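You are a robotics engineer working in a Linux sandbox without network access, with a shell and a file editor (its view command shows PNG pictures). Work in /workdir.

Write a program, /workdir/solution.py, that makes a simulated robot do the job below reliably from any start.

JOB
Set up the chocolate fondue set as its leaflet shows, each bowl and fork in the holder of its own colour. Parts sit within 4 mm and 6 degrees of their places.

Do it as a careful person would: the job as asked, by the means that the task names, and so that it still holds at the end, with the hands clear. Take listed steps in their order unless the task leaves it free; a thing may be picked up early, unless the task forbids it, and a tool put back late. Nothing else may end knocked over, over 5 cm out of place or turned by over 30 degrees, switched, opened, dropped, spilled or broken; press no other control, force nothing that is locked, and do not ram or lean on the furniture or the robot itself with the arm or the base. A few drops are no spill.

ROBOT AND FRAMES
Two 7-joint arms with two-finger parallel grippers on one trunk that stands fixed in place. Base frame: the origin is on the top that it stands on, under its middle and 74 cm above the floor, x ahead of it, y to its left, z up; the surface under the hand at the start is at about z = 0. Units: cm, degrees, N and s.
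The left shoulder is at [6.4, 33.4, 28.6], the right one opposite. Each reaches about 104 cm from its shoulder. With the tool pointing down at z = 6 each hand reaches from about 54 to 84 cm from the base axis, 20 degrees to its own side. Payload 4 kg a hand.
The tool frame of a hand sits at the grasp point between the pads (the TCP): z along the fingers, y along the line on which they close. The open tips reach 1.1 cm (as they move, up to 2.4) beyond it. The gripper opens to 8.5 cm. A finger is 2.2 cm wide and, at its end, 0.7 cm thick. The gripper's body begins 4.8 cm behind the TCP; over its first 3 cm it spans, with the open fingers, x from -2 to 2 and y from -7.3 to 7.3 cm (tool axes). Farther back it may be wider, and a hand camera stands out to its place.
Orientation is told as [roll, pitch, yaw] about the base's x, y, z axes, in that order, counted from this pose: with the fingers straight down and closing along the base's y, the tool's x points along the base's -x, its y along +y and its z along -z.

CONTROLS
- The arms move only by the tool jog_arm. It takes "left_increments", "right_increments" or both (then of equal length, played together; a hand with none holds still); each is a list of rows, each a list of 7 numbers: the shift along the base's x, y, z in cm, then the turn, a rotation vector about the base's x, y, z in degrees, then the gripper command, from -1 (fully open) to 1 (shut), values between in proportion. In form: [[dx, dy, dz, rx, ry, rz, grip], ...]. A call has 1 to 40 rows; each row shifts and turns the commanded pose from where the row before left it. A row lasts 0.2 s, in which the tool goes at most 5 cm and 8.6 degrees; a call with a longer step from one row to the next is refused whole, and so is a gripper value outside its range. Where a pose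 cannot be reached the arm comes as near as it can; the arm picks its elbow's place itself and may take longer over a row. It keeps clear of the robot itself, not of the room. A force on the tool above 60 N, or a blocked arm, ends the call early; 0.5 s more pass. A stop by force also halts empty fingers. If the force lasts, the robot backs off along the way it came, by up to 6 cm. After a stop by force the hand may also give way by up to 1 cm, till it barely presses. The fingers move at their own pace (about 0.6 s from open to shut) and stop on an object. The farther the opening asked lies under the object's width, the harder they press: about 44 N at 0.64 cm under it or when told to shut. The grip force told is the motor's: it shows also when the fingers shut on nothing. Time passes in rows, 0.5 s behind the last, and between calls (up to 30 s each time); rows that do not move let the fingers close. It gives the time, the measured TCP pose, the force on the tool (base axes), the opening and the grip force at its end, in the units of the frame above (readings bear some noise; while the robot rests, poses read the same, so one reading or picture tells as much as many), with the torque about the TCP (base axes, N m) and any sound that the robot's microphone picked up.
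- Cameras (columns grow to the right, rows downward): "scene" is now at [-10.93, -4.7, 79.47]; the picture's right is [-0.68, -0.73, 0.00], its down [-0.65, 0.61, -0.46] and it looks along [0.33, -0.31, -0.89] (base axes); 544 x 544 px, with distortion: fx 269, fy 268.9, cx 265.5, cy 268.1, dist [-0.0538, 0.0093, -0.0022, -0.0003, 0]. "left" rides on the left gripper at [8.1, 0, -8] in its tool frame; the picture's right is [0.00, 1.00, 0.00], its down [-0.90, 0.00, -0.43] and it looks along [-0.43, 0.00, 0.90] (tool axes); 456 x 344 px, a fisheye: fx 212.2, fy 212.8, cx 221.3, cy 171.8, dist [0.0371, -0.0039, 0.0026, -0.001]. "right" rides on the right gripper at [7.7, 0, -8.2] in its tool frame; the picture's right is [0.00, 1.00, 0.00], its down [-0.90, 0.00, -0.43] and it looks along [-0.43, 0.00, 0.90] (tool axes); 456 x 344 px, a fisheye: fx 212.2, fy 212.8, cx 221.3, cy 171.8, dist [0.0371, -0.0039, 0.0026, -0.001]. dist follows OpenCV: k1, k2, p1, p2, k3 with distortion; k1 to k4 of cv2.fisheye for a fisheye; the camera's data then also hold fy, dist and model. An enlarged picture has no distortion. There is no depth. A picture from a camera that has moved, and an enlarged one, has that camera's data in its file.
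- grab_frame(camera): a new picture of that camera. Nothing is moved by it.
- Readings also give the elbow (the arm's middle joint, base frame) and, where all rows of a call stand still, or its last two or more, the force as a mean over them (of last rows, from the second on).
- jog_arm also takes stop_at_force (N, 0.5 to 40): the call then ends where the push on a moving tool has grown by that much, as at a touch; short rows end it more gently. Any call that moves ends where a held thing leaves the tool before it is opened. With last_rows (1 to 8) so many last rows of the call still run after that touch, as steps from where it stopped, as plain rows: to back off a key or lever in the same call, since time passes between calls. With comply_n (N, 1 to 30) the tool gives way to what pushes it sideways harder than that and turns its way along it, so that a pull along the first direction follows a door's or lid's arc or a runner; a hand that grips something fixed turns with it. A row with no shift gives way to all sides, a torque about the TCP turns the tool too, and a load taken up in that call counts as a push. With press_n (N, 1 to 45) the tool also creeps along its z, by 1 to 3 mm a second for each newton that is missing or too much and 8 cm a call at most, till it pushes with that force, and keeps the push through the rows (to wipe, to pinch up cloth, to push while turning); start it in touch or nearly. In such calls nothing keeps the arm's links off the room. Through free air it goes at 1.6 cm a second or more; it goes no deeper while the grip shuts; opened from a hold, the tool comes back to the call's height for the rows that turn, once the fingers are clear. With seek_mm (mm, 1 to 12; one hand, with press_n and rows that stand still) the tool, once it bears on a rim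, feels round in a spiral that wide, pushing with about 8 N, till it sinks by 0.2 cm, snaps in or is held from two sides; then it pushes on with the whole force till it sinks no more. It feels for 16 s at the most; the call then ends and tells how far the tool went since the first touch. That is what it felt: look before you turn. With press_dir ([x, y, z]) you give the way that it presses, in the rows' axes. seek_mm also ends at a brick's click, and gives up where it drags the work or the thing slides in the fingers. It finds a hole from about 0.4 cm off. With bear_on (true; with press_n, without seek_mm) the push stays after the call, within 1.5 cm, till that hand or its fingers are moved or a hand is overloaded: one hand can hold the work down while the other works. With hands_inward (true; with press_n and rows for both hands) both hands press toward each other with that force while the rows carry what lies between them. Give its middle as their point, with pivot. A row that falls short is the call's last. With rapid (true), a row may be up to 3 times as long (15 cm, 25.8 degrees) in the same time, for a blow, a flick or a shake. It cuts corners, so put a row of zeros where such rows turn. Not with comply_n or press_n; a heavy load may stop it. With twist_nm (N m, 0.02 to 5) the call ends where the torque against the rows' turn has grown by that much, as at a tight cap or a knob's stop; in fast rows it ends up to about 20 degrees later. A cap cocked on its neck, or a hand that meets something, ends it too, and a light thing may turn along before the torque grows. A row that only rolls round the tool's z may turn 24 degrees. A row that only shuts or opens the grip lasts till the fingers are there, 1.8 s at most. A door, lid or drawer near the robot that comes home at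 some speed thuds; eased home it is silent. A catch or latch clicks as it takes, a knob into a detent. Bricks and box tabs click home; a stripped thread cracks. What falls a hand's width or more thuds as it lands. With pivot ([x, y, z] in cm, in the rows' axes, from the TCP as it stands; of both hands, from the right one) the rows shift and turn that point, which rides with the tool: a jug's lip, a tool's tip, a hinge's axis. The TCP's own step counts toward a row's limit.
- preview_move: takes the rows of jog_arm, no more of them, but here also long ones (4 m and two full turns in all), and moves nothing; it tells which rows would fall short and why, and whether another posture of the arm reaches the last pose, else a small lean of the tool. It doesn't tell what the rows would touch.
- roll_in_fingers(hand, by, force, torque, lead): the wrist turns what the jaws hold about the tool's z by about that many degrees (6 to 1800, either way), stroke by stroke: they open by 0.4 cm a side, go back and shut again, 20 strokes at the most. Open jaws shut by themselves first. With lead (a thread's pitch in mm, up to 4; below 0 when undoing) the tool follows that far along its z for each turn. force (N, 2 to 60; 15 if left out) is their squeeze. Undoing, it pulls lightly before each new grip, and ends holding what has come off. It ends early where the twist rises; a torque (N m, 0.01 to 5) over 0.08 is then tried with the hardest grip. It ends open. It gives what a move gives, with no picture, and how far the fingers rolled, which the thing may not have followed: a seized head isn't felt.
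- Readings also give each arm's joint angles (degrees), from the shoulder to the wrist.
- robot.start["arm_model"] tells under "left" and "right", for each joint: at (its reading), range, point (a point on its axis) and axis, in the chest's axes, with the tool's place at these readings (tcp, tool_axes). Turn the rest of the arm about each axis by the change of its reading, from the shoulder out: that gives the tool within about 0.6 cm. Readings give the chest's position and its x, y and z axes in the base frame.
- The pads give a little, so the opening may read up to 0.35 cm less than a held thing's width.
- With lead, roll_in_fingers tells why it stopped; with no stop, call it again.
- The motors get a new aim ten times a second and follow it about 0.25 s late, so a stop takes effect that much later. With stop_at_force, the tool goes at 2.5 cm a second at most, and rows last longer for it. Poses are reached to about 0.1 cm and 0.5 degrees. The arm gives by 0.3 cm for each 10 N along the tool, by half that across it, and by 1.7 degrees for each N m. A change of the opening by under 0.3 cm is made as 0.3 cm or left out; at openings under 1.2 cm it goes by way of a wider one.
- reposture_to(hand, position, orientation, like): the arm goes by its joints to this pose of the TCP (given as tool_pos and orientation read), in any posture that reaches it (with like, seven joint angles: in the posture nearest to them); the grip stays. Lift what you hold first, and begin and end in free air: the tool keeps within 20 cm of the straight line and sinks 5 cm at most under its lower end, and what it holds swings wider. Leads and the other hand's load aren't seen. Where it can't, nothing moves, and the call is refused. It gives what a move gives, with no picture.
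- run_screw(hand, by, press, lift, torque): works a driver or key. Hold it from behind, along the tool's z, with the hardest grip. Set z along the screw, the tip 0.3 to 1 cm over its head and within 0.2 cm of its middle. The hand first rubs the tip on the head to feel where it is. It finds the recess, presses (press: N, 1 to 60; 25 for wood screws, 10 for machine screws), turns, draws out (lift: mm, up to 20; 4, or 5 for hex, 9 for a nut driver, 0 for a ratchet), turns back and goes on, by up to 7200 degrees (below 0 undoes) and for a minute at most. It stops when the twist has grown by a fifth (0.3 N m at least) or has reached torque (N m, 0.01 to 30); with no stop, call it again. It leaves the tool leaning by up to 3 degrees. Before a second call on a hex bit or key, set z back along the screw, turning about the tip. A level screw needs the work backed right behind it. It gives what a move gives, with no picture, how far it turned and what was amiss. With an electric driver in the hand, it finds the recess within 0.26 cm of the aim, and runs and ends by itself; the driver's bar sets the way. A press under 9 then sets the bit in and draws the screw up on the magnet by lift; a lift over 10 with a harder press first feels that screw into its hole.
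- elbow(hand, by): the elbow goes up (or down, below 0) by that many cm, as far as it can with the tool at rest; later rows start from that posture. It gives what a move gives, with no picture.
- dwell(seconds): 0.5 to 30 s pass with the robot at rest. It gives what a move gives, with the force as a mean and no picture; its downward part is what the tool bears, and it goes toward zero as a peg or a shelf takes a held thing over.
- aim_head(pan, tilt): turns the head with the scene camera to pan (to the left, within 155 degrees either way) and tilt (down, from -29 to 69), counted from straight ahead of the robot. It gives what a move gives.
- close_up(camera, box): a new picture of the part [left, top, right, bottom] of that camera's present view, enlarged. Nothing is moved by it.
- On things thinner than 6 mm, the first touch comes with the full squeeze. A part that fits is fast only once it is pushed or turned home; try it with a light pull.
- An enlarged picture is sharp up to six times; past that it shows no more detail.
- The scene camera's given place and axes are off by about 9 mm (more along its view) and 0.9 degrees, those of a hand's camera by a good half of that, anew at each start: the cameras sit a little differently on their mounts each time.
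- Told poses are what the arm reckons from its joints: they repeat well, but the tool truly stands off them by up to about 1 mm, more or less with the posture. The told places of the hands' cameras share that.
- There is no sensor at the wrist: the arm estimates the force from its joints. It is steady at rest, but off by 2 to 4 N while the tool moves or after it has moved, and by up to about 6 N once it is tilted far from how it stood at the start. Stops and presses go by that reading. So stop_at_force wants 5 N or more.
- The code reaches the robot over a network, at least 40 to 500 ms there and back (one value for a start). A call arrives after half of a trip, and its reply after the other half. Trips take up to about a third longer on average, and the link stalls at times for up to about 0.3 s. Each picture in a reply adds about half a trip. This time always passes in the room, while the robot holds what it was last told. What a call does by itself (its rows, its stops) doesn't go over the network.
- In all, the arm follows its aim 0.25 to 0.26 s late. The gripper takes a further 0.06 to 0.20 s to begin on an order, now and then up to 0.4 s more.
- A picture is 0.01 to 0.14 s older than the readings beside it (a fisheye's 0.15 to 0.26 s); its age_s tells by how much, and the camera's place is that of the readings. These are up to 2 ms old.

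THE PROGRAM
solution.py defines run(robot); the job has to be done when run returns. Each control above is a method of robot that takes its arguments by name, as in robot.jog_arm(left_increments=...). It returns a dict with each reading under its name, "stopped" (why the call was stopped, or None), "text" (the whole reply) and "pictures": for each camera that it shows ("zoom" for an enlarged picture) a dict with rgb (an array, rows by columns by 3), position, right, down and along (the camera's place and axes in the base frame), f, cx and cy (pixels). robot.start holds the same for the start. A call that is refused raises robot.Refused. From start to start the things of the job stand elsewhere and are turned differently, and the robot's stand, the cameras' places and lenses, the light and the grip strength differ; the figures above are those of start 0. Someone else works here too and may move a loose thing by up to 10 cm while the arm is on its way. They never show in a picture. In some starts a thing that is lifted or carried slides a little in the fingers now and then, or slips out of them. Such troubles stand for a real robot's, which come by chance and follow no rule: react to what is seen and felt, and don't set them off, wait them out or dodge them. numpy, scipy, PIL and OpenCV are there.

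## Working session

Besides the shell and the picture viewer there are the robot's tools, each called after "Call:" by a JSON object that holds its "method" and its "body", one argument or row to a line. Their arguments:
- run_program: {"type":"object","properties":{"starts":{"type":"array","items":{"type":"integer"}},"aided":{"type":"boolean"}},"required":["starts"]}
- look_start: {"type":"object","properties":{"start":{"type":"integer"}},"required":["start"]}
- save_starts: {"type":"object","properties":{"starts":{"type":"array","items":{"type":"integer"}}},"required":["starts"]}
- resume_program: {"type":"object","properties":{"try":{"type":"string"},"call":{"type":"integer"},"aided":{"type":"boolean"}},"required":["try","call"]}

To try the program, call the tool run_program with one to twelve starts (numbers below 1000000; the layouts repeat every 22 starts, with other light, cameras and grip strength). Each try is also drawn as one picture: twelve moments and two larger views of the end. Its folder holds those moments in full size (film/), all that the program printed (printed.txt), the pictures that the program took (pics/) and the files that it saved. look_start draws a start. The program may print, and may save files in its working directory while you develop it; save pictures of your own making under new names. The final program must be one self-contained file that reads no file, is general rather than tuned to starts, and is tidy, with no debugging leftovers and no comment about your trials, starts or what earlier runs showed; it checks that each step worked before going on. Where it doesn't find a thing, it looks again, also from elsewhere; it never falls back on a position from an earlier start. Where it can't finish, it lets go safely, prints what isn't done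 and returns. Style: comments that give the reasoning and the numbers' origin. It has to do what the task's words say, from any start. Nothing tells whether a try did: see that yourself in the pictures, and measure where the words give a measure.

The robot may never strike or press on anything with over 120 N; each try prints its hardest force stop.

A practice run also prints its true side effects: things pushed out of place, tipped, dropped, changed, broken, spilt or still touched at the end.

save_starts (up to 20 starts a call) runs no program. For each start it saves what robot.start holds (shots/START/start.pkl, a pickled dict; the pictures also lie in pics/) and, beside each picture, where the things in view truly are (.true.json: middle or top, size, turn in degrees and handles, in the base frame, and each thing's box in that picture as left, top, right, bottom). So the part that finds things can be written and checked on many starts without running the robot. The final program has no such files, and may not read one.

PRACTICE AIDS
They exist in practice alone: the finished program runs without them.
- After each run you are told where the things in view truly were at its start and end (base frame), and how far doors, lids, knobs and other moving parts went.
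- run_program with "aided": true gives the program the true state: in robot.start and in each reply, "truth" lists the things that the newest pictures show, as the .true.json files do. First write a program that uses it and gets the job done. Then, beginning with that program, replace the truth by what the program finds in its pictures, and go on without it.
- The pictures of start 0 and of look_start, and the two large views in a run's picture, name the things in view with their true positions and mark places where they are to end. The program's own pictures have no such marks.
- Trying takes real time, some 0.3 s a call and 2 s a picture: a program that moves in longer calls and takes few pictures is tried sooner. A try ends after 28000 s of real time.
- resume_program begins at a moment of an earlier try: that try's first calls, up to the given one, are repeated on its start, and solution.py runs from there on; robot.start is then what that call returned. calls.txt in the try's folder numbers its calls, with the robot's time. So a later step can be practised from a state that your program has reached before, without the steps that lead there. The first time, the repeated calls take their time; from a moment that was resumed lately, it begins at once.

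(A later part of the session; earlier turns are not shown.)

Call:
{"method": "run_program", "body": {
  "starts": [0,2,4,5,7,11,14,15,16,17],
  "aided": true
}}

```text
start 0: the program ran to its end; ended at 23 s after 23 calls; force stops 0; side effects: none; picture: runs/009_start0/film.png
truly, at the start (base frame, cm): fondue board middle [23.8, -40.6, 3.8], turned 93.0 degrees; burner cup middle [4.6, -45.6, 1.1], turned 67.0 degrees; tea light middle [41.6, -47.3, 0.8], turned 64.0 degrees; stand leg middle [19.3, -21.0, 4.6], turned 90.0 degrees; stand leg middle [19.3, -16.0, 4.6], turned 90.0 degrees; stand leg middle [19.3, -11.0, 4.6], turned 90.0 degrees; pot ring middle [22.8, -72.9, 0.9], turned 89.0 degrees; fondue pot middle [8.5, -65.2, 3.3], turned -16.0 degrees; fondue pot lid middle [37.9, -62.5, 1.8], turned -77.0 degrees; green dip bowl middle [35.2, -7.9, 1.6], turned 144.0 degrees; green fondue fork middle [14.6, -18.3, 8.5], turned 90.0 degrees; yellow dip bowl middle [42.2, -36.5, 1.6], turned -42.0 degrees; yellow fondue fork middle [14.6, -13.7, 8.5], turned 90.0 degrees; red dip bowl middle [39.3, -17.7, 1.6], turned 55.0 degrees; red fondue fork middle [14.5, -9.1, 8.5], turned 90.0 degrees; blue dip bowl middle [1.6, -14.4, 1.6], turned 84.0 degrees
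truly, at the end (base frame, cm): fondue board middle [23.8, -40.6, 3.8], turned 93.0 degrees; burner cup middle [4.6, -45.6, 1.1], turned 67.0 degrees; tea light middle [41.6, -47.3, 0.8], turned 64.0 degrees; stand leg middle [19.3, -21.0, 4.6], turned 90.0 degrees; stand leg middle [19.3, -16.0, 4.6], turned 90.0 degrees; stand leg middle [19.3, -11.0, 4.6], turned 90.0 degrees; pot ring middle [22.8, -72.9, 0.9], turned 89.0 degrees; fondue pot middle [8.5, -65.2, 3.3], turned -16.0 degrees; fondue pot lid middle [37.9, -62.5, 1.8], turned -77.0 degrees; green dip bowl middle [35.2, -7.9, 1.6], turned 144.0 degrees; green fondue fork middle [14.6, -18.3, 8.5], turned 90.0 degrees; yellow dip bowl middle [42.2, -36.5, 1.6], turned -42.0 degrees; yellow fondue fork middle [14.6, -13.7, 8.5], turned 90.0 degrees; red dip bowl middle [39.3, -17.7, 1.6], turned 55.0 degrees; red fondue fork middle [14.5, -9.1, 8.5], turned 90.0 degrees; blue dip bowl middle [1.6, -14.4, 1.6], turned 84.0 degrees
>> jog_arm real 2.5 [] None
>> jog_arm real 1.8 [] None
   at [40.03, -45.01, 37.98] [0.0, 0.1, 70.0] [-3.5, 6.2, 18.5, 86.7, -1.9, 87.4, -88.0] [-0.9, 0.2, -0.6] err [ 0.03 -0.01 -0.02]
>> jog_arm real 3.7 [] None
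   at [21.15, -65.77, 40.05] [0.0, -0.1, 115.1] [-76.4, 6.9, -12.8, 82.1, 1.5, 91.2, -1.2] [0.7, 0.3, 0.0] err [-0.06 -0.14  0.05]
>> grab_frame real 1.8 ['right'] None
>> close_up real 1.1 ['zoom'] None
>> jog_arm real 2.1 [] None
   at [36.51, -52.04, 39.93] [-0.2, 0.1, 147.8] [-55.1, 7.6, -26.8, 82.3, 3.3, 90.9, -3.6] [-0.2, -0.5, -0.6] err [-0.02  0.04 -0.07]
>> grab_frame real 2.6 ['right'] None
>> close_up real 1.2 ['zoom'] None
>> jog_arm real 1.7 [] None
   at [42.03, -32.97, 40.07] [0.2, 0.0, -179.9] [-36.2, 9.8, -44.2, 81.5, 7.0, 91.6, -7.3] [-1.5, -0.4, -0.8] err [0.03 0.03 0.07]
>> grab_frame real 2.1 ['right'] None
>> close_up real 1.9 ['zoom'] None
>> jog_arm real 2.0 [] None
   at [36.5, -13.94, 39.97] [0.3, -0.1, -148.0] [-13.8, 12.4, -58.1, 81.5, 10.8, 92.0, -11.3] [-0.2, -0.8, -0.2] err [-0.03 -0.02 -0.03]
>> grab_frame real 1.8 ['right'] None
>> close_up real 1.3 ['zoom'] None
>> jog_arm real 2.3 [] None
   at [21.17, -0.35, 40.11] [-0.4, 0.0, -115.0] [13.3, 15.6, -68.5, 81.1, 14.1, 92.9, -15.3] [-0.5, -1.0, -0.4] err [-0.04  0.02  0.11]
>> grab_frame real 2.4 ['right'] None
>> close_up real 1.5 ['zoom'] None
>> jog_arm real 4.0 [] None
   at [35.7, -27.75, 23.94] [0.3, -19.8, -170.1] [-21.8, 24.7, -44.7, 99.9, 13.0, 82.2, -17.3] [-2.5, -0.6, 0.3] err [ 0.16  0.04 -0.06]
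>> grab_frame real 1.7 ['right'] None
>> close_up real 2.6 ['zoom'] None
>> jog_arm real 2.6 [] None
   at [29.88, -14.9, 36.04] [0.1, -0.1, -145.0] [-23.5, -0.6, -58.8, 97.0, -0.4, 83.4, -0.3] [-0.6, 0.1, 0.6] err [-0.12  0.1   0.04]
>> grab_frame real 3.5 ['scene'] None
>> close_up real 3.2 ['zoom'] None
    leaf [276, 214, 445, 383] 3.10 times; it has an f, cx and cy of its own

start 2: the program ran to its end; ended at 22 s after 23 calls; force stops 0; side effects: none; picture: runs/009_start2/film.png
truly, at the start (base frame, cm): fondue board middle [28.6, -51.5, 3.8], turned 90.0 degrees; burner cup middle [33.6, -73.0, 1.1], turned 91.0 degrees; tea light middle [12.9, -62.8, 0.8], turned -6.0 degrees; stand leg middle [19.6, -31.0, 4.6], turned 90.0 degrees; stand leg middle [19.6, -26.0, 4.6], turned 90.0 degrees; stand leg middle [19.6, -21.0, 4.6], turned 90.0 degrees; pot ring middle [22.7, -81.2, 0.9], turned 90.0 degrees; fondue pot middle [8.4, -74.7, 3.3], turned -2.0 degrees; fondue pot lid middle [38.1, -84.6, 1.8], turned 56.0 degrees; green dip bowl middle [40.4, -25.9, 1.6], turned 114.0 degrees; green fondue fork middle [14.9, -28.3, 8.5], turned 90.0 degrees; yellow dip bowl middle [31.6, -23.2, 1.6], turned -61.0 degrees; yellow fondue fork middle [14.9, -23.7, 8.5], turned 90.0 degrees; red dip bowl middle [7.8, -43.1, 1.6], turned -146.0 degrees; red fondue fork middle [14.9, -19.1, 8.5], turned 90.0 degrees; blue dip bowl middle [27.1, -32.7, 1.6], turned -129.0 degrees
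truly, at the end (base frame, cm): fondue board middle [28.6, -51.5, 3.8], turned 90.0 degrees; burner cup middle [33.6, -73.0, 1.1], turned 91.0 degrees; tea light middle [12.9, -62.8, 0.8], turned -6.0 degrees; stand leg middle [19.6, -31.0, 4.6], turned 90.0 degrees; stand leg middle [19.6, -26.0, 4.6], turned 90.0 degrees; stand leg middle [19.6, -21.0, 4.6], turned 90.0 degrees; pot ring middle [22.7, -81.2, 0.9], turned 90.0 degrees; fondue pot middle [8.4, -74.7, 3.3], turned -2.0 degrees; fondue pot lid middle [38.1, -84.6, 1.8], turned 56.0 degrees; green dip bowl middle [40.4, -25.9, 1.6], turned 114.0 degrees; green fondue fork middle [14.9, -28.3, 8.5], turned 90.0 degrees; yellow dip bowl middle [31.6, -23.2, 1.6], turned -61.0 degrees; yellow fondue fork middle [14.9, -23.7, 8.5], turned 90.0 degrees; red dip bowl middle [7.8, -43.1, 1.6], turned -146.0 degrees; red fondue fork middle [14.9, -19.1, 8.5], turned 90.0 degrees; blue dip bowl middle [27.1, -32.7, 1.6], turned -129.0 degrees
>> jog_arm real 4.3 [] None
>> jog_arm real 3.5 [] None
   at [39.94, -45.05, 38.0] [-0.1, 0.1, 69.9] [18.0, 6.7, 43.5, 87.6, -4.5, 87.5, -84.5] [0.7, 1.3, -1.2] err [-0.06 -0.05  0.  ]
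>> jog_arm real 4.2 [] None
   at [21.14, -65.67, 40.07] [0.3, -0.3, 115.3] [-44.8, 6.3, 23.5, 83.0, -2.2, 91.5, 3.5] [1.8, 2.5, 0.1] err [-0.07 -0.04  0.07]
>> grab_frame real 1.8 ['right'] None
>> close_up real 1.5 ['zoom'] None
>> jog_arm real 2.7 [] None
   at [36.55, -51.92, 39.94] [0.0, 0.1, 147.9] [-25.4, 5.9, 7.5, 83.3, -0.8, 90.8, 0.8] [0.6, 0.9, 0.2] err [ 0.02  0.16 -0.06]
>> grab_frame real 1.7 ['right'] None
>> close_up real 1.7 ['zoom'] None
>> jog_arm real 2.3 [] None
   at [42.06, -33.01, 39.98] [0.0, 0.1, 179.8] [-6.9, 6.5, -7.7, 82.6, 0.9, 90.8, -1.0] [-0.2, 0.1, 0.9] err [ 0.06 -0.01 -0.02]
>> grab_frame real 2.6 ['right'] None
>> close_up real 1.3 ['zoom'] None
>> jog_arm real 2.8 [] None
   at [36.44, -13.95, 39.98] [-0.1, -0.1, -148.0] [12.1, 7.3, -23.1, 82.2, 2.8, 91.1, -3.0] [-0.1, 0.6, 0.4] err [-0.09 -0.03 -0.02]
>> grab_frame real 1.4 ['right'] None
>> close_up real 1.2 ['zoom'] None
>> jog_arm real 3.0 [] None
   at [21.15, -0.38, 40.02] [-0.1, -0.2, -115.1] [32.7, 9.0, -38.6, 81.6, 5.5, 91.5, -6.0] [1.4, -0.5, 1.2] err [-0.06 -0.01  0.02]
>> grab_frame real 1.5 ['right'] None
>> close_up real 1.3 ['zoom'] None
>> jog_arm real 3.6 [] None
   at [35.66, -27.8, 24.03] [-0.1, -19.8, -169.6] [-1.7, 19.2, -15.2, 100.7, 3.8, 80.6, -4.5] [0.3, 1.2, 0.1] err [ 0.12 -0.01  0.03]
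>> grab_frame real 2.0 ['right'] None
>> close_up real 1.4 ['zoom'] None
>> jog_arm real 2.3 [] None
   at [30.03, -15.07, 35.96] [0.0, 0.1, -145.1] [9.0, -1.2, -26.6, 97.9, -0.5, 83.1, -0.6] [-1.2, 0.7, 0.3] err [ 0.03 -0.07 -0.04]
>> grab_frame real 1.6 ['scene'] None
>> close_up real 1.4 ['zoom'] None
    leaf [296, 245, 430, 379] 3.86 times; it has an f, cx and cy of its own

start 4: the program ran to its end; ended at 24 s after 23 calls; force stops 0; side effects: none; picture: runs/009_start4/film.png
truly, at the start (base frame, cm): fondue board middle [25.0, -31.5, 3.8], turned 90.0 degrees; burner cup middle [40.4, -38.5, 1.1], turned -22.0 degrees; tea light middle [25.6, -49.9, 0.8], turned 80.0 degrees; stand leg middle [19.2, -9.4, 4.6], turned 80.0 degrees; stand leg middle [20.1, -4.5, 4.6], turned 80.0 degrees; stand leg middle [20.9, 0.4, 4.6], turned 80.0 degrees; pot ring middle [22.7, -61.2, 0.9], turned 90.0 degrees; fondue pot middle [8.4, -57.0, 3.3], turned -3.0 degrees; fondue pot lid middle [38.1, -56.5, 1.8], turned 104.0 degrees; green dip bowl middle [34.9, -4.1, 1.6], turned 60.0 degrees; green fondue fork middle [15.0, -5.9, 8.5], turned 80.0 degrees; yellow dip bowl middle [41.9, -20.3, 1.6], turned 49.0 degrees; yellow fondue fork middle [15.8, -1.4, 8.5], turned 80.0 degrees; red dip bowl middle [32.0, 6.3, 1.6], turned 11.0 degrees; red fondue fork middle [16.6, 3.1, 8.5], turned 80.0 degrees; blue dip bowl middle [5.1, -21.0, 1.6], turned 72.0 degrees
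truly, at the end (base frame, cm): fondue board middle [25.0, -31.5, 3.8], turned 90.0 degrees; burner cup middle [40.4, -38.5, 1.1], turned -22.0 degrees; tea light middle [25.6, -49.9, 0.8], turned 80.0 degrees; stand leg middle [19.2, -9.4, 4.6], turned 80.0 degrees; stand leg middle [20.1, -4.5, 4.6], turned 80.0 degrees; stand leg middle [20.9, 0.4, 4.6], turned 80.0 degrees; pot ring middle [22.7, -61.2, 0.9], turned 90.0 degrees; fondue pot middle [8.4, -57.0, 3.3], turned -3.0 degrees; fondue pot lid middle [38.1, -56.5, 1.8], turned 104.0 degrees; green dip bowl middle [34.9, -4.1, 1.6], turned 60.0 degrees; green fondue fork middle [15.0, -5.9, 8.5], turned 80.0 degrees; yellow dip bowl middle [41.9, -20.3, 1.6], turned 49.0 degrees; yellow fondue fork middle [15.8, -1.4, 8.5], turned 80.0 degrees; red dip bowl middle [32.0, 6.3, 1.6], turned 11.0 degrees; red fondue fork middle [16.6, 3.1, 8.5], turned 80.0 degrees; blue dip bowl middle [5.1, -21.0, 1.6], turned 72.0 degrees
>> jog_arm real 3.3 [] None
>> jog_arm real 2.5 [] None
   at [39.96, -45.01, 38.04] [0.1, 0.0, 70.2] [5.5, 6.3, 29.0, 87.0, -3.0, 87.6, -86.3] [0.5, -0.5, 0.2] err [-0.04 -0.01  0.04]
>> jog_arm real 4.4 [] None
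   at [21.34, -65.58, 39.97] [0.2, -0.1, 114.9] [-57.6, 6.1, 8.3, 83.0, -0.7, 91.0, 0.8] [0.2, 0.2, 0.3] err [ 0.13  0.05 -0.03]
>> grab_frame real 1.8 ['right'] None
>> close_up real 1.9 ['zoom'] None
>> jog_arm real 3.1 [] None
   at [36.36, -52.26, 40.07] [-0.4, 0.2, 147.9] [-38.6, 6.2, -6.5, 82.7, 0.3, 90.8, 0.1] [1.2, -0.5, 0.8] err [-0.17 -0.18  0.07]
>> grab_frame real 2.8 ['right'] None
>> close_up real 2.0 ['zoom'] None
>> jog_arm real 2.6 [] None
   at [42.02, -32.91, 39.94] [0.3, 0.0, -179.9] [-18.2, 7.3, -21.5, 82.2, 3.0, 91.0, -3.1] [-0.6, -0.8, 0.8] err [ 0.02  0.09 -0.06]
>> grab_frame real 2.7 ['right'] None
>> close_up real 2.9 ['zoom'] None
>> jog_arm real 2.4 [] None
   at [36.51, -13.94, 40.0] [-0.1, -0.1, -147.9] [-0.9, 9.0, -39.2, 81.8, 5.6, 91.3, -5.8] [0.7, -2.0, 0.3] err [-0.02 -0.02  0.  ]
>> grab_frame real 1.9 ['right'] None
>> close_up real 1.6 ['zoom'] None
>> jog_arm real 3.1 [] None
   at [21.16, -0.38, 40.02] [-0.2, -0.1, -115.2] [22.3, 11.2, -52.8, 81.5, 8.7, 91.7, -9.5] [0.8, -1.5, 1.8] err [-0.05 -0.01  0.02]
>> grab_frame real 2.7 ['right'] None
>> close_up real 1.4 ['zoom'] None
>> jog_arm real 4.8 [] None
   at [35.65, -27.66, 24.1] [0.2, -19.7, -169.9] [-10.5, 20.7, -27.9, 100.3, 7.4, 81.1, -9.8] [1.0, -1.6, 1.5] err [0.11 0.13 0.1 ]
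>> grab_frame real 1.8 ['right'] None
>> close_up real 1.3 ['zoom'] None
>> jog_arm real 2.7 [] None
   at [29.94, -14.99, 35.96] [-0.1, -0.2, -145.2] [-3.1, -0.7, -38.7, 97.4, -0.5, 83.4, -0.7] [2.0, -0.5, 1.3] err [-0.06  0.01 -0.04]
>> grab_frame real 2.4 ['scene'] None
>> close_up real 1.8 ['zoom'] None
    leaf [265, 257, 450, 442] 2.81 times; it has an f, cx and cy of its own

start 5: the program ran to its end; ended at 25 s after 23 calls; force stops 0; side effects: none; picture: runs/009_start5/film.png
truly, at the start (base frame, cm): fondue board middle [25.0, -31.5, 3.8], turned 90.0 degrees; burner cup middle [32.3, -50.2, 1.1], turned 88.0 degrees; tea light middle [23.5, -48.9, 0.8], turned 117.0 degrees; stand leg middle [17.0, -7.8, 4.6], turned 85.0 degrees; stand leg middle [17.5, -2.8, 4.6], turned 85.0 degrees; stand leg middle [17.9, 2.2, 4.6], turned 85.0 degrees; pot ring middle [20.9, -61.4, 0.9], turned 90.0 degrees; fondue pot middle [7.1, -55.1, 3.3], turned -3.0 degrees; fondue pot lid middle [39.4, -65.4, 1.8], turned 169.0 degrees; green dip bowl middle [6.7, -23.6, 1.6], turned 107.0 degrees; green fondue fork middle [12.5, -4.6, 8.5], turned 85.0 degrees; yellow dip bowl middle [41.0, -24.4, 1.6], turned -18.0 degrees; yellow fondue fork middle [13.0, 0.0, 8.5], turned 85.0 degrees; red dip bowl middle [33.2, -9.3, 1.6], turned -83.0 degrees; red fondue fork middle [13.4, 4.5, 8.5], turned 85.0 degrees; blue dip bowl middle [29.4, 1.5, 1.6], turned -136.0 degrees
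truly, at the end (base frame, cm): fondue board middle [25.0, -31.5, 3.8], turned 90.0 degrees; burner cup middle [32.3, -50.2, 1.1], turned 88.0 degrees; tea light middle [23.5, -48.9, 0.8], turned 117.0 degrees; stand leg middle [17.0, -7.8, 4.6], turned 85.0 degrees; stand leg middle [17.5, -2.8, 4.6], turned 85.0 degrees; stand leg middle [17.9, 2.2, 4.6], turned 85.0 degrees; pot ring middle [20.9, -61.4, 0.9], turned 90.0 degrees; fondue pot middle [7.1, -55.1, 3.3], turned -3.0 degrees; fondue pot lid middle [39.4, -65.4, 1.8], turned 169.0 degrees; green dip bowl middle [6.7, -23.6, 1.6], turned 107.0 degrees; green fondue fork middle [12.5, -4.6, 8.5], turned 85.0 degrees; yellow dip bowl middle [41.0, -24.4, 1.6], turned -18.0 degrees; yellow fondue fork middle [13.0, 0.0, 8.5], turned 85.0 degrees; red dip bowl middle [33.2, -9.3, 1.6], turned -83.0 degrees; red fondue fork middle [13.4, 4.5, 8.5], turned 85.0 degrees; blue dip bowl middle [29.4, 1.5, 1.6], turned -136.0 degrees
>> jog_arm real 2.3 [] None
>> jog_arm real 1.9 [] None
   at [39.99, -44.99, 38.03] [0.1, -0.1, 70.3] [21.9, 7.3, 48.6, 87.4, -5.6, 87.9, -83.0] [1.4, 0.0, 0.7] err [-0.01  0.01  0.03]
>> jog_arm real 2.9 [] None
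   at [21.16, -65.65, 39.95] [-0.1, 0.0, 114.9] [-39.0, 6.1, 30.4, 83.7, -3.2, 91.0, 4.1] [2.6, 1.2, -0.6] err [-0.05 -0.02 -0.05]
>> grab_frame real 1.7 ['right'] None
>> close_up real 1.3 ['zoom'] None
>> jog_arm real 2.5 [] None
   at [36.52, -52.15, 40.0] [-0.3, 0.1, 148.0] [-20.1, 5.9, 14.3, 83.3, -1.7, 90.9, 2.3] [1.3, 0.6, 0.3] err [-0.01 -0.07  0.  ]
>> grab_frame real 2.4 ['right'] None
>> close_up real 1.5 ['zoom'] None
>> jog_arm real 1.8 [] None
   at [42.03, -32.9, 40.02] [0.5, -0.2, -179.9] [-1.2, 6.4, -1.8, 82.5, 0.7, 91.2, -0.4] [1.5, 0.1, -0.3] err [0.03 0.1  0.02]
>> grab_frame real 1.9 ['right'] None
>> close_up real 1.5 ['zoom'] None
>> jog_arm real 2.4 [] None
   at [36.49, -13.96, 39.99] [-0.3, 0.0, -148.2] [16.8, 6.9, -17.1, 82.4, 1.7, 90.9, -2.0] [2.4, 0.1, -1.7] err [-0.04 -0.04 -0.01]
>> grab_frame real 1.6 ['right'] None
>> close_up real 1.3 ['zoom'] None
>> jog_arm real 2.9 [] None
   at [21.3, -0.38, 40.02] [-0.2, 0.1, -115.1] [36.6, 8.2, -33.2, 81.9, 4.3, 91.1, -4.6] [1.0, 0.5, -0.4] err [ 0.09 -0.01  0.02]
>> grab_frame real 2.9 ['right'] None
>> close_up real 1.6 ['zoom'] None
>> jog_arm real 3.3 [] None
   at [35.44, -27.75, 24.06] [0.1, -20.0, -169.8] [4.9, 18.4, -6.7, 101.0, 1.8, 80.6, -2.0] [1.9, -1.1, -0.8] err [-0.1   0.04  0.06]
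>> grab_frame real 2.4 ['right'] None
>> close_up real 2.5 ['zoom'] None
>> jog_arm real 3.5 [] None
   at [30.13, -15.05, 35.97] [-0.1, 0.1, -145.0] [17.0, -1.2, -18.7, 97.9, -0.5, 83.1, -0.6] [1.4, 0.4, 1.1] err [ 0.13 -0.05 -0.03]
>> grab_frame real 3.5 ['scene'] None
>> close_up real 2.7 ['zoom'] None
    leaf [269, 262, 459, 452] 2.73 times; it has an f, cx and cy of its own

start 7: the program ran to its end; ended at 23 s after 23 calls; force stops 0; side effects: none; picture: runs/009_start7/film.png
truly, at the start (base frame, cm): fondue board middle [25.0, -46.5, 3.8], turned 90.0 degrees; burner cup middle [6.3, -53.2, 1.1], turned 15.0 degrees; tea light middle [40.6, -68.3, 0.8], turned 105.0 degrees; stand leg middle [27.5, -21.3, 4.6], turned 74.0 degrees; stand leg middle [28.9, -16.5, 4.6], turned 74.0 degrees; stand leg middle [30.2, -11.7, 4.6], turned 74.0 degrees; pot ring middle [23.8, -76.3, 0.9], turned 93.0 degrees; fondue pot middle [8.5, -71.2, 3.3], turned 13.0 degrees; fondue pot lid middle [39.6, -79.9, 1.8], turned 125.0 degrees; green dip bowl middle [40.9, -28.1, 1.6], turned -61.0 degrees; green fondue fork middle [23.7, -17.4, 8.5], turned 74.0 degrees; yellow dip bowl middle [41.1, -8.9, 1.6], turned -15.0 degrees; yellow fondue fork middle [24.9, -13.0, 8.5], turned 74.0 degrees; red dip bowl middle [41.8, -44.9, 1.6], turned -32.0 degrees; red fondue fork middle [26.2, -8.6, 8.5], turned 74.0 degrees; blue dip bowl middle [39.9, -18.0, 1.6], turned -29.0 degrees
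truly, at the end (base frame, cm): fondue board middle [25.0, -46.5, 3.8], turned 90.0 degrees; burner cup middle [6.3, -53.2, 1.1], turned 15.0 degrees; tea light middle [40.6, -68.3, 0.8], turned 105.0 degrees; stand leg middle [27.5, -21.3, 4.6], turned 74.0 degrees; stand leg middle [28.9, -16.5, 4.6], turned 74.0 degrees; stand leg middle [30.2, -11.7, 4.6], turned 74.0 degrees; pot ring middle [23.8, -76.3, 0.9], turned 93.0 degrees; fondue pot middle [8.5, -71.2, 3.3], turned 13.0 degrees; fondue pot lid middle [39.6, -79.9, 1.8], turned 125.0 degrees; green dip bowl middle [40.9, -28.1, 1.6], turned -61.0 degrees; green fondue fork middle [23.7, -17.4, 8.5], turned 74.0 degrees; yellow dip bowl middle [41.1, -8.9, 1.6], turned -15.0 degrees; yellow fondue fork middle [24.9, -13.0, 8.5], turned 74.0 degrees; red dip bowl middle [41.8, -44.9, 1.6], turned -32.0 degrees; red fondue fork middle [26.2, -8.6, 8.5], turned 74.0 degrees; blue dip bowl middle [39.9, -18.0, 1.6], turned -29.0 degrees
>> jog_arm real 3.2 [] None
>> jog_arm real 2.3 [] None
   at [40.04, -45.0, 37.98] [-0.2, 0.1, 70.0] [5.1, 6.2, 28.3, 87.2, -2.9, 87.2, -86.8] [1.2, 0.6, 0.1] err [ 0.04  0.   -0.02]
>> jog_arm real 3.9 [] None
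   at [21.31, -65.63, 40.03] [0.2, -0.1, 115.1] [-57.8, 6.2, 8.2, 82.8, -0.7, 91.2, 1.1] [1.5, -0.8, -1.1] err [ 0.1  -0.    0.03]
>> grab_frame real 2.2 ['right'] None
>> close_up real 2.0 ['zoom'] None
>> jog_arm real 1.8 [] None
   at [36.56, -52.04, 39.95] [0.2, -0.1, 147.9] [-38.0, 6.6, -7.0, 82.5, 1.0, 91.1, -1.0] [1.7, -0.2, -0.5] err [ 0.03  0.04 -0.05]
>> grab_frame real 2.4 ['right'] None
>> close_up real 1.8 ['zoom'] None
>> jog_arm real 3.5 [] None
   at [41.94, -33.13, 40.03] [-0.4, -0.1, 179.9] [-18.8, 7.2, -21.2, 82.2, 2.2, 91.1, -2.3] [1.8, -0.2, -0.3] err [-0.06 -0.13  0.03]
>> grab_frame real 3.1 ['right'] None
>> close_up real 2.3 ['zoom'] None
>> jog_arm real 2.9 [] None
   at [36.44, -13.89, 39.97] [0.2, 0.1, -147.9] [-1.0, 8.9, -39.6, 82.0, 5.9, 91.1, -6.1] [1.4, -1.6, 0.5] err [-0.09  0.03 -0.03]
>> grab_frame real 2.4 ['right'] None
>> close_up real 1.6 ['zoom'] None
>> jog_arm real 2.8 [] None
   at [21.17, -0.48, 40.02] [0.0, 0.1, -114.8] [21.7, 10.9, -53.3, 81.8, 8.8, 91.4, -9.0] [0.6, -0.7, -0.2] err [-0.04 -0.11  0.02]
>> grab_frame real 2.8 ['right'] None
>> close_up real 1.6 ['zoom'] None
>> jog_arm real 3.8 [] None
   at [35.68, -27.58, 24.04] [0.1, -20.1, -170.3] [-11.1, 21.3, -28.8, 99.9, 7.5, 81.5, -10.4] [0.3, 0.0, 0.3] err [0.14 0.21 0.04]
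>> grab_frame real 1.3 ['right'] None
>> close_up real 1.7 ['zoom'] None
>> jog_arm real 2.3 [] None
   at [29.91, -14.93, 36.02] [0.0, 0.2, -144.8] [-4.1, -1.1, -39.5, 97.5, -0.7, 83.1, -0.1] [2.5, 0.5, -0.3] err [-0.09  0.07  0.02]
>> grab_frame real 2.5 ['scene'] None
>> close_up real 1.1 ['zoom'] None
    leaf [280, 191, 465, 376] 2.84 times; it has an f, cx and cy of its own

start 11: the program ran to its end; ended at 26 s after 23 calls; force stops 0; side effects: none; picture: runs/009_start11/film.png
truly, at the start (base frame, cm): fondue board middle [28.3, -40.3, 3.8], turned 10.0 degrees; burner cup middle [20.6, -58.2, 1.1], turned -28.0 degrees; tea light middle [33.0, -58.7, 0.8], turned -88.0 degrees; stand leg middle [17.8, -20.4, 4.6], turned 87.0 degrees; stand leg middle [18.1, -15.4, 4.6], turned 87.0 degrees; stand leg middle [18.3, -10.4, 4.6], turned 87.0 degrees; pot ring middle [22.6, -71.0, 0.9], turned 90.0 degrees; fondue pot middle [4.3, -72.4, 3.3], turned -61.0 degrees; fondue pot lid middle [37.7, -73.2, 1.8], turned 85.0 degrees; green dip bowl middle [32.6, -13.0, 1.6], turned 178.0 degrees; green fondue fork middle [13.2, -17.4, 8.5], turned 87.0 degrees; yellow dip bowl middle [33.4, -22.7, 1.6], turned -87.0 degrees; yellow fondue fork middle [13.5, -12.8, 8.5], turned 87.0 degrees; red dip bowl middle [6.6, -44.5, 1.6], turned 81.0 degrees; red fondue fork middle [13.7, -8.2, 8.5], turned 87.0 degrees; blue dip bowl middle [26.1, -3.0, 1.6], turned -83.0 degrees
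truly, at the end (base frame, cm): fondue board middle [28.3, -40.3, 3.8], turned 10.0 degrees; burner cup middle [20.6, -58.2, 1.1], turned -28.0 degrees; tea light middle [33.0, -58.7, 0.8], turned -88.0 degrees; stand leg middle [17.8, -20.4, 4.6], turned 87.0 degrees; stand leg middle [18.1, -15.4, 4.6], turned 87.0 degrees; stand leg middle [18.3, -10.4, 4.6], turned 87.0 degrees; pot ring middle [22.6, -71.0, 0.9], turned 90.0 degrees; fondue pot middle [4.3, -72.4, 3.3], turned -61.0 degrees; fondue pot lid middle [37.7, -73.2, 1.8], turned 85.0 degrees; green dip bowl middle [32.6, -13.0, 1.6], turned 178.0 degrees; green fondue fork middle [13.2, -17.4, 8.5], turned 87.0 degrees; yellow dip bowl middle [33.4, -22.7, 1.6], turned -87.0 degrees; yellow fondue fork middle [13.5, -12.8, 8.5], turned 87.0 degrees; red dip bowl middle [6.6, -44.5, 1.6], turned 81.0 degrees; red fondue fork middle [13.7, -8.2, 8.5], turned 87.0 degrees; blue dip bowl middle [26.1, -3.0, 1.6], turned -83.0 degrees
>> jog_arm real 2.5 [] None
>> jog_arm real 1.9 [] None
   at [39.92, -44.93, 38.05] [0.0, -0.2, 70.3] [38.2, 10.4, 70.7, 87.9, -9.9, 88.7, -77.3] [1.7, 0.0, 1.0] err [-0.08  0.07  0.05]
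>> jog_arm real 2.7 [] None
   at [21.22, -65.69, 39.88] [-0.3, -0.1, 114.8] [-25.8, 7.1, 46.6, 84.0, -5.4, 91.2, 6.8] [0.8, -1.1, 0.5] err [ 0.01 -0.06 -0.12]
>> grab_frame real 1.7 ['right'] None
>> close_up real 1.1 ['zoom'] None
>> jog_arm real 2.9 [] None
   at [36.52, -52.09, 40.08] [0.4, 0.3, 147.8] [-6.1, 5.9, 29.6, 83.7, -2.5, 90.9, 3.3] [-0.4, -0.1, 2.5] err [-0.01 -0.01  0.08]
>> grab_frame real 2.1 ['right'] None
>> close_up real 1.1 ['zoom'] None
>> jog_arm real 1.8 [] None
   at [42.04, -32.88, 40.04] [0.2, 0.0, -179.8] [11.4, 6.1, 12.9, 83.0, -1.1, 91.1, 1.6] [0.3, 0.7, 1.9] err [0.04 0.12 0.04]
>> grab_frame real 1.5 ['right'] None
>> close_up real 1.7 ['zoom'] None
>> jog_arm real 2.2 [] None
   at [36.51, -14.06, 39.92] [-0.3, -0.3, -147.8] [28.5, 6.4, -3.4, 82.7, 0.1, 91.1, 0.4] [-0.8, -1.5, 1.5] err [-0.02 -0.14 -0.08]
>> grab_frame real 2.0 ['right'] None
>> close_up real 1.4 ['zoom'] None
>> jog_arm real 3.7 [] None
   at [21.43, -0.35, 40.03] [-0.1, 0.2, -115.3] [47.2, 7.2, -20.3, 82.1, 2.4, 90.9, -2.5] [0.4, -0.8, 0.6] err [0.22 0.02 0.03]
>> grab_frame real 1.6 ['right'] None
>> close_up real 1.8 ['zoom'] None
>> jog_arm real 3.4 [] None
   at [35.38, -27.68, 23.99] [0.1, -20.1, -169.9] [16.7, 18.1, 8.6, 101.6, -1.9, 80.6, 2.8] [1.1, 0.0, 0.8] err [-0.16  0.11 -0.01]
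>> grab_frame real 3.2 ['right'] None
>> close_up real 1.4 ['zoom'] None
>> jog_arm real 3.5 [] None
   at [30.1, -15.1, 35.91] [-0.1, 0.1, -145.1] [31.3, -1.5, -4.7, 98.4, -0.2, 83.0, -1.1] [0.8, 0.0, 0.7] err [ 0.1  -0.1  -0.09]
>> grab_frame real 1.7 ['scene'] None
>> close_up real 2.8 ['zoom'] None
    leaf [247, 219, 399, 371] 3.49 times; it has an f, cx and cy of its own

start 14: the program ran to its end; ended at 25 s after 23 calls; force stops 0; side effects: none; picture: runs/009_start14/film.png
truly, at the start (base frame, cm): fondue board middle [23.5, -46.3, 3.8], turned 90.0 degrees; burner cup middle [5.8, -45.5, 1.1], turned -90.0 degrees; tea light middle [41.2, -52.2, 0.8], turned -155.0 degrees; stand leg middle [21.4, -24.9, 4.6], turned 71.0 degrees; stand leg middle [23.1, -20.2, 4.6], turned 71.0 degrees; stand leg middle [24.7, -15.5, 4.6], turned 71.0 degrees; pot ring middle [28.6, -69.4, 0.9], turned 90.0 degrees; fondue pot middle [8.2, -71.0, 3.3], turned 5.0 degrees; fondue pot lid middle [34.7, -85.0, 1.8], turned -10.0 degrees; green dip bowl middle [37.0, -27.9, 1.6], turned 172.0 degrees; green fondue fork middle [17.8, -20.8, 8.5], turned 71.0 degrees; yellow dip bowl middle [43.7, -44.8, 1.6], turned 79.0 degrees; yellow fondue fork middle [19.4, -16.5, 8.5], turned 71.0 degrees; red dip bowl middle [-2.5, -19.3, 1.6], turned -82.0 degrees; red fondue fork middle [20.9, -12.1, 8.5], turned 71.0 degrees; blue dip bowl middle [37.0, -15.7, 1.6], turned 38.0 degrees
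truly, at the end (base frame, cm): fondue board middle [23.5, -46.3, 3.8], turned 90.0 degrees; burner cup middle [5.8, -45.5, 1.1], turned -90.0 degrees; tea light middle [41.2, -52.2, 0.8], turned -155.0 degrees; stand leg middle [21.4, -24.9, 4.6], turned 71.0 degrees; stand leg middle [23.1, -20.2, 4.6], turned 71.0 degrees; stand leg middle [24.7, -15.5, 4.6], turned 71.0 degrees; pot ring middle [28.6, -69.4, 0.9], turned 90.0 degrees; fondue pot middle [8.2, -71.0, 3.3], turned 5.0 degrees; fondue pot lid middle [34.7, -85.0, 1.8], turned -10.0 degrees; green dip bowl middle [37.0, -27.9, 1.6], turned 172.0 degrees; green fondue fork middle [17.8, -20.8, 8.5], turned 71.0 degrees; yellow dip bowl middle [43.7, -44.8, 1.6], turned 79.0 degrees; yellow fondue fork middle [19.4, -16.5, 8.5], turned 71.0 degrees; red dip bowl middle [-2.5, -19.3, 1.6], turned -82.0 degrees; red fondue fork middle [20.9, -12.1, 8.5], turned 71.0 degrees; blue dip bowl middle [37.0, -15.7, 1.6], turned 38.0 degrees
>> jog_arm real 2.7 [] None
>> jog_arm real 1.9 [] None
   at [39.98, -45.01, 37.95] [-0.1, 0.3, 69.9] [-10.3, 6.1, 10.5, 86.7, -0.8, 87.2, -89.4] [-1.4, 1.1, 0.7] err [-0.02 -0.01 -0.05]
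>> jog_arm real 3.5 [] None
   at [21.24, -65.65, 40.05] [0.1, -0.2, 115.2] [-86.6, 7.7, -25.4, 81.8, 3.4, 91.4, -3.4] [-0.5, -0.7, 1.2] err [ 0.03 -0.02  0.05]
>> grab_frame real 1.9 ['right'] None
>> close_up real 1.1 ['zoom'] None
>> jog_arm real 2.2 [] None
   at [36.6, -51.99, 39.95] [0.0, -0.2, 147.9] [-64.0, 9.1, -38.6, 81.7, 5.7, 91.4, -6.2] [-1.3, -0.6, 0.5] err [ 0.07  0.09 -0.05]
>> grab_frame real 1.7 ['right'] None
>> close_up real 1.3 ['zoom'] None
>> jog_arm real 3.0 [] None
   at [41.91, -33.13, 40.02] [0.1, 0.3, 179.9] [-43.6, 10.9, -53.4, 81.9, 8.8, 91.3, -9.1] [-0.6, -1.0, -1.0] err [-0.09 -0.13  0.02]
>> grab_frame real 2.2 ['right'] None
>> close_up real 2.3 ['zoom'] None
>> jog_arm real 2.4 [] None
   at [36.46, -13.98, 39.97] [-0.3, -0.3, -147.8] [-18.0, 14.4, -64.8, 81.3, 12.7, 92.6, -13.4] [-0.4, -1.5, 0.7] err [-0.07 -0.06 -0.03]
>> grab_frame real 1.3 ['right'] None
>> close_up real 1.2 ['zoom'] None
>> jog_arm real 3.8 [] None
   at [21.34, -0.3, 40.11] [0.0, 0.4, -115.0] [11.3, 17.0, -72.7, 81.3, 16.4, 93.0, -17.3] [-0.8, -1.1, -0.2] err [0.13 0.07 0.11]
>> grab_frame real 1.4 ['right'] None
>> close_up real 1.9 ['zoom'] None
>> jog_arm real 3.5 [] None
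   at [35.52, -27.69, 24.0] [0.4, -20.2, -170.0] [-26.2, 27.4, -52.8, 99.8, 16.2, 83.7, -21.8] [-2.3, -3.1, -0.5] err [-0.02  0.1   0.  ]
>> grab_frame real 3.4 ['right'] None
>> close_up real 1.5 ['zoom'] None
>> jog_arm real 2.7 [] None
   at [29.95, -14.82, 35.96] [0.0, 0.1, -144.9] [-32.5, -0.4, -67.5, 97.0, -0.4, 83.1, 0.1] [0.7, -2.1, 0.0] err [-0.05  0.18 -0.04]
>> grab_frame real 2.5 ['scene'] None
>> close_up real 2.9 ['zoom'] None
    leaf [273, 222, 443, 391] 3.09 times; it has an f, cx and cy of its own

start 15: the program ran to its end; ended at 23 s after 23 calls; force stops 0; side effects: none; picture: runs/009_start15/film.png
truly, at the start (base frame, cm): fondue board middle [29.8, -42.1, 3.8], turned 171.0 degrees; burner cup middle [27.7, -59.7, 1.1], turned 96.0 degrees; tea light middle [40.7, -61.2, 0.8], turned -136.0 degrees; stand leg middle [14.0, -21.0, 4.6], turned 96.0 degrees; stand leg middle [13.5, -16.1, 4.6], turned 96.0 degrees; stand leg middle [13.0, -11.1, 4.6], turned 96.0 degrees; pot ring middle [22.7, -71.2, 0.9], turned 90.0 degrees; fondue pot middle [7.9, -66.6, 3.3], turned 0.0 degrees; fondue pot lid middle [38.2, -73.0, 1.8], turned -67.0 degrees; green dip bowl middle [39.6, -8.1, 1.6], turned -17.0 degrees; green fondue fork middle [9.0, -18.8, 8.5], turned 96.0 degrees; yellow dip bowl middle [29.6, -7.6, 1.6], turned 115.0 degrees; yellow fondue fork middle [8.5, -14.3, 8.5], turned 96.0 degrees; red dip bowl middle [41.3, -23.8, 1.6], turned 106.0 degrees; red fondue fork middle [8.1, -9.7, 8.5], turned 96.0 degrees; blue dip bowl middle [21.5, -3.2, 1.6], turned 89.0 degrees
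truly, at the end (base frame, cm): fondue board middle [29.8, -42.1, 3.8], turned 171.0 degrees; burner cup middle [27.7, -59.7, 1.1], turned 96.0 degrees; tea light middle [40.7, -61.2, 0.8], turned -136.0 degrees; stand leg middle [14.0, -21.0, 4.6], turned 96.0 degrees; stand leg middle [13.5, -16.1, 4.6], turned 96.0 degrees; stand leg middle [13.0, -11.1, 4.6], turned 96.0 degrees; pot ring middle [22.7, -71.2, 0.9], turned 90.0 degrees; fondue pot middle [7.9, -66.6, 3.3], turned 0.0 degrees; fondue pot lid middle [38.2, -73.0, 1.8], turned -67.0 degrees; green dip bowl middle [39.6, -8.1, 1.6], turned -17.0 degrees; green fondue fork middle [9.0, -18.8, 8.5], turned 96.0 degrees; yellow dip bowl middle [29.6, -7.6, 1.6], turned 115.0 degrees; yellow fondue fork middle [8.5, -14.3, 8.5], turned 96.0 degrees; red dip bowl middle [41.3, -23.8, 1.6], turned 106.0 degrees; red fondue fork middle [8.1, -9.7, 8.5], turned 96.0 degrees; blue dip bowl middle [21.5, -3.2, 1.6], turned 89.0 degrees
>> jog_arm real 3.2 [] None
>> jog_arm real 2.6 [] None
   at [39.95, -44.96, 38.0] [0.1, 0.0, 70.0] [11.4, 6.5, 35.8, 87.2, -3.8, 87.7, -85.5] [0.1, 0.4, 2.5] err [-0.05  0.04  0.  ]
>> jog_arm real 3.8 [] None
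   at [21.17, -65.6, 40.0] [-0.3, 0.1, 115.1] [-48.9, 5.9, 19.1, 83.4, -2.3, 90.9, 2.9] [0.5, 1.7, 1.2] err [-0.04  0.03  0.  ]
>> grab_frame real 2.4 ['right'] None
>> close_up real 2.2 ['zoom'] None
>> jog_arm real 2.6 [] None
   at [36.58, -52.06, 39.98] [0.5, -0.1, 147.8] [-29.0, 6.3, 3.2, 82.7, 0.1, 91.1, 0.0] [0.1, 0.1, 1.5] err [ 0.05  0.02 -0.02]
>> grab_frame real 1.8 ['right'] None
>> close_up real 2.4 ['zoom'] None
>> jog_arm real 2.7 [] None
   at [41.97, -32.96, 39.97] [-0.3, 0.1, -179.8] [-10.5, 6.6, -11.7, 82.6, 1.0, 90.9, -0.9] [0.1, 0.9, 0.2] err [-0.03  0.04 -0.03]
>> grab_frame real 4.4 ['right'] None
>> close_up real 2.8 ['zoom'] None
>> jog_arm real 3.3 [] None
   at [36.56, -14.1, 40.06] [0.1, 0.0, -148.0] [9.0, 7.6, -26.7, 82.1, 3.6, 91.2, -3.4] [0.7, 2.2, 1.8] err [ 0.03 -0.18  0.06]
>> grab_frame real 1.8 ['right'] None
>> close_up real 1.7 ['zoom'] None
>> jog_arm real 2.8 [] None
   at [21.15, -0.26, 39.99] [0.0, -0.2, -115.2] [30.4, 9.6, -42.0, 81.4, 6.4, 91.6, -7.0] [0.1, 0.6, 1.9] err [-0.06  0.11 -0.01]
>> grab_frame real 1.6 ['right'] None
>> close_up real 1.5 ['zoom'] None
>> jog_arm real 5.2 [] None
   at [35.54, -27.7, 24.05] [0.1, -19.9, -169.7] [-3.5, 19.4, -18.1, 100.6, 4.6, 80.9, -5.9] [1.3, 1.2, 0.5] err [-0.    0.09  0.05]
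>> grab_frame real 1.5 ['right'] None
>> close_up real 1.8 ['zoom'] None
>> jog_arm real 3.2 [] None
   at [30.09, -15.11, 35.9] [-0.5, -0.1, -145.2] [6.0, -0.9, -29.0, 97.8, -0.9, 83.1, 0.0] [-0.2, 0.1, 1.1] err [ 0.09 -0.11 -0.1 ]
>> grab_frame real 2.5 ['scene'] None
>> close_up real 1.2 ['zoom'] None
    leaf [279, 241, 445, 407] 3.14 times; it has an f, cx and cy of its own

start 16: the program ran to its end; ended at 22 s after 23 calls; force stops 0; side effects: none; picture: runs/009_start16/film.png
truly, at the start (base frame, cm): fondue board middle [25.3, -40.1, 3.8], turned 89.0 degrees; burner cup middle [3.9, -42.1, 1.1], turned -79.0 degrees; tea light middle [41.6, -47.8, 0.8], turned 160.0 degrees; stand leg middle [18.6, -19.4, 4.6], turned 81.0 degrees; stand leg middle [19.4, -14.5, 4.6], turned 81.0 degrees; stand leg middle [20.2, -9.6, 4.6], turned 81.0 degrees; pot ring middle [23.5, -71.1, 0.9], turned 98.0 degrees; fondue pot middle [10.4, -64.0, 3.3], turned 2.0 degrees; fondue pot lid middle [37.7, -70.8, 1.8], turned 91.0 degrees; green dip bowl middle [41.6, -29.3, 1.6], turned -170.0 degrees; green fondue fork middle [14.4, -16.0, 8.5], turned 81.0 degrees; yellow dip bowl middle [44.8, -20.3, 1.6], turned 56.0 degrees; yellow fondue fork middle [15.1, -11.5, 8.5], turned 81.0 degrees; red dip bowl middle [28.5, -16.8, 1.6], turned 163.0 degrees; red fondue fork middle [15.9, -6.9, 8.5], turned 81.0 degrees; blue dip bowl middle [36.3, -5.1, 1.6], turned 69.0 degrees
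truly, at the end (base frame, cm): fondue board middle [25.3, -40.1, 3.8], turned 89.0 degrees; burner cup middle [3.9, -42.1, 1.1], turned -79.0 degrees; tea light middle [41.6, -47.8, 0.8], turned 160.0 degrees; stand leg middle [18.6, -19.4, 4.6], turned 81.0 degrees; stand leg middle [19.4, -14.5, 4.6], turned 81.0 degrees; stand leg middle [20.2, -9.6, 4.6], turned 81.0 degrees; pot ring middle [23.5, -71.1, 0.9], turned 98.0 degrees; fondue pot middle [10.4, -64.0, 3.3], turned 2.0 degrees; fondue pot lid middle [37.7, -70.8, 1.8], turned 91.0 degrees; green dip bowl middle [41.6, -29.3, 1.6], turned -170.0 degrees; green fondue fork middle [14.4, -16.0, 8.5], turned 81.0 degrees; yellow dip bowl middle [44.8, -20.3, 1.6], turned 56.0 degrees; yellow fondue fork middle [15.1, -11.5, 8.5], turned 81.0 degrees; red dip bowl middle [28.5, -16.8, 1.6], turned 163.0 degrees; red fondue fork middle [15.9, -6.9, 8.5], turned 81.0 degrees; blue dip bowl middle [36.3, -5.1, 1.6], turned 69.0 degrees
>> jog_arm real 3.2 [] None
>> jog_arm real 2.2 [] None
   at [39.99, -44.96, 38.03] [0.0, 0.0, 70.2] [20.0, 6.9, 46.0, 87.5, -5.0, 87.7, -83.8] [-0.8, 0.7, -0.2] err [-0.01  0.04  0.03]
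>> jog_arm real 2.7 [] None
   at [21.16, -65.63, 39.88] [-0.2, -0.3, 114.9] [-42.0, 6.3, 27.2, 83.5, -3.1, 91.2, 3.9] [-0.6, 0.1, 0.0] err [-0.05 -0.   -0.12]
>> grab_frame real 2.4 ['right'] None
>> close_up real 1.9 ['zoom'] None
>> jog_arm real 2.8 [] None
   at [36.51, -52.11, 40.01] [0.2, 0.4, 147.9] [-22.5, 5.7, 10.9, 83.4, -0.9, 90.6, 1.3] [-0.4, -0.2, 0.0] err [-0.02 -0.03  0.01]
>> grab_frame real 1.6 ['right'] None
>> close_up real 1.5 ['zoom'] None
>> jog_arm real 2.4 [] None
   at [41.99, -32.95, 40.04] [0.2, -0.1, -179.9] [-4.0, 6.4, -4.7, 82.6, 0.8, 91.1, -0.6] [-1.1, -0.3, -0.2] err [-0.01  0.05  0.04]
>> grab_frame real 3.5 ['right'] None
>> close_up real 2.5 ['zoom'] None
>> jog_arm real 3.5 [] None
   at [36.68, -13.91, 39.95] [-0.4, -0.1, -148.2] [14.3, 7.4, -20.0, 82.0, 2.1, 91.1, -2.3] [-0.9, 0.4, 1.1] err [ 0.15  0.01 -0.05]
>> grab_frame real 2.5 ['right'] None
>> close_up real 1.8 ['zoom'] None
>> jog_arm real 2.7 [] None
   at [21.12, -0.32, 40.02] [0.3, -0.2, -115.1] [35.2, 8.7, -36.0, 81.6, 5.4, 91.5, -5.8] [-0.7, -0.5, 0.0] err [-0.09  0.05  0.02]
>> grab_frame real 1.6 ['right'] None
>> close_up real 1.8 ['zoom'] None
>> jog_arm real 4.7 [] None
   at [35.49, -27.66, 24.0] [-0.4, -19.8, -169.8] [2.9, 18.5, -9.1, 101.1, 1.9, 80.3, -2.5] [1.3, 0.4, -0.4] err [-0.05  0.13  0.  ]
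>> grab_frame real 1.9 ['right'] None
>> close_up real 1.6 ['zoom'] None
>> jog_arm real 3.2 [] None
   at [30.08, -15.13, 35.99] [0.2, 0.1, -145.1] [14.8, -1.3, -20.9, 98.0, -0.3, 83.1, -0.8] [-0.8, -0.1, 0.4] err [ 0.08 -0.13 -0.01]
>> grab_frame real 1.8 ['scene'] None
>> close_up real 1.5 ['zoom'] None
    leaf [292, 281, 436, 424] 3.55 times; it has an f, cx and cy of its own

start 17: the program ran to its end; ended at 25 s after 23 calls; force stops 0; side effects: none; picture: runs/009_start17/film.png
truly, at the start (base frame, cm): fondue board middle [25.0, -51.5, 3.8], turned 90.0 degrees; burner cup middle [7.2, -44.3, 1.1], turned 118.0 degrees; tea light middle [41.4, -63.5, 0.8], turned -113.0 degrees; stand leg middle [19.9, -29.4, 4.6], turned 86.0 degrees; stand leg middle [20.2, -24.4, 4.6], turned 86.0 degrees; stand leg middle [20.5, -19.4, 4.6], turned 86.0 degrees; pot ring middle [23.0, -79.8, 0.9], turned 93.0 degrees; fondue pot middle [9.3, -74.0, 3.3], turned -1.0 degrees; fondue pot lid middle [38.2, -85.7, 1.8], turned 3.0 degrees; green dip bowl middle [39.1, -28.9, 1.6], turned 176.0 degrees; green fondue fork middle [15.4, -26.4, 8.5], turned 86.0 degrees; yellow dip bowl middle [31.4, -32.9, 1.6], turned -102.0 degrees; yellow fondue fork middle [15.6, -21.8, 8.5], turned 86.0 degrees; red dip bowl middle [34.3, -12.6, 1.6], turned 10.0 degrees; red fondue fork middle [15.9, -17.2, 8.5], turned 86.0 degrees; blue dip bowl middle [2.5, -21.6, 1.6], turned 104.0 degrees
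truly, at the end (base frame, cm): fondue board middle [25.0, -51.5, 3.8], turned 90.0 degrees; burner cup middle [7.2, -44.3, 1.1], turned 118.0 degrees; tea light middle [41.4, -63.5, 0.8], turned -113.0 degrees; stand leg middle [19.9, -29.4, 4.6], turned 86.0 degrees; stand leg middle [20.2, -24.4, 4.6], turned 86.0 degrees; stand leg middle [20.5, -19.4, 4.6], turned 86.0 degrees; pot ring middle [23.0, -79.8, 0.9], turned 93.0 degrees; fondue pot middle [9.3, -74.0, 3.3], turned -1.0 degrees; fondue pot lid middle [38.2, -85.7, 1.8], turned 3.0 degrees; green dip bowl middle [39.1, -28.9, 1.6], turned 176.0 degrees; green fondue fork middle [15.4, -26.4, 8.5], turned 86.0 degrees; yellow dip bowl middle [31.4, -32.9, 1.6], turned -102.0 degrees; yellow fondue fork middle [15.6, -21.8, 8.5], turned 86.0 degrees; red dip bowl middle [34.3, -12.6, 1.6], turned 10.0 degrees; red fondue fork middle [15.9, -17.2, 8.5], turned 86.0 degrees; blue dip bowl middle [2.5, -21.6, 1.6], turned 104.0 degrees
>> jog_arm real 4.9 [] None
>> jog_arm real 3.8 [] None
   at [39.98, -44.97, 38.06] [-0.2, 0.1, 70.4] [-0.6, 5.9, 21.6, 87.0, -2.1, 87.3, -87.4] [-2.2, -1.6, -1.1] err [-0.02  0.03  0.06]
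>> jog_arm real 5.3 [] None
   at [21.33, -65.65, 40.04] [-0.1, -0.2, 114.7] [-67.8, 6.6, -3.2, 82.4, 0.3, 91.2, -0.6] [-0.6, 0.3, 0.1] err [ 0.12 -0.02  0.04]
>> grab_frame real 2.0 ['right'] None
>> close_up real 1.8 ['zoom'] None
>> jog_arm real 2.7 [] None
   at [36.52, -51.95, 39.96] [0.2, 0.1, 147.9] [-47.4, 6.9, -17.9, 82.5, 2.3, 90.9, -2.5] [-1.2, -0.9, -2.2] err [-0.01  0.13 -0.04]
>> grab_frame real 2.9 ['right'] None
>> close_up real 1.6 ['zoom'] None
>> jog_arm real 2.5 [] None
   at [41.97, -33.05, 39.93] [0.2, 0.0, -179.9] [-30.4, 8.5, -36.1, 82.1, 5.2, 91.0, -5.2] [0.3, -1.0, -1.9] err [-0.03 -0.05 -0.07]
>> grab_frame real 1.5 ['right'] None
>> close_up real 1.4 ['zoom'] None
>> jog_arm real 2.0 [] None
   at [36.52, -13.86, 40.02] [0.1, 0.0, -148.2] [-7.7, 10.4, -48.8, 81.5, 8.0, 91.5, -8.6] [-1.4, -1.4, -0.8] err [-0.01  0.06  0.02]
>> grab_frame real 1.6 ['right'] None
>> close_up real 1.4 ['zoom'] None
>> jog_arm real 2.7 [] None
   at [21.15, -0.44, 40.03] [-0.1, 0.0, -114.6] [15.9, 13.4, -62.8, 81.5, 11.8, 92.2, -12.2] [0.2, -1.2, 0.0] err [-0.06 -0.07  0.03]
>> grab_frame real 2.2 ['right'] None
>> close_up real 1.6 ['zoom'] None
>> jog_arm real 3.8 [] None
   at [35.51, -27.82, 24.04] [-0.1, -20.1, -170.4] [-17.9, 22.8, -37.9, 100.1, 10.2, 81.8, -13.8] [-0.1, -0.1, -1.3] err [-0.03 -0.03  0.04]
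>> grab_frame real 1.6 ['right'] None
>> close_up real 1.7 ['zoom'] None
>> jog_arm real 2.4 [] None
   at [30.19, -15.08, 35.91] [0.2, 0.2, -144.9] [-13.7, -0.8, -48.6, 97.4, -0.4, 82.9, 0.2] [-1.6, -0.4, -1.1] err [ 0.19 -0.08 -0.09]
>> grab_frame real 2.1 ['scene'] None
>> close_up real 1.7 ['zoom'] None
    leaf [287, 189, 463, 365] 2.99 times; it has an f, cx and cy of its own
```

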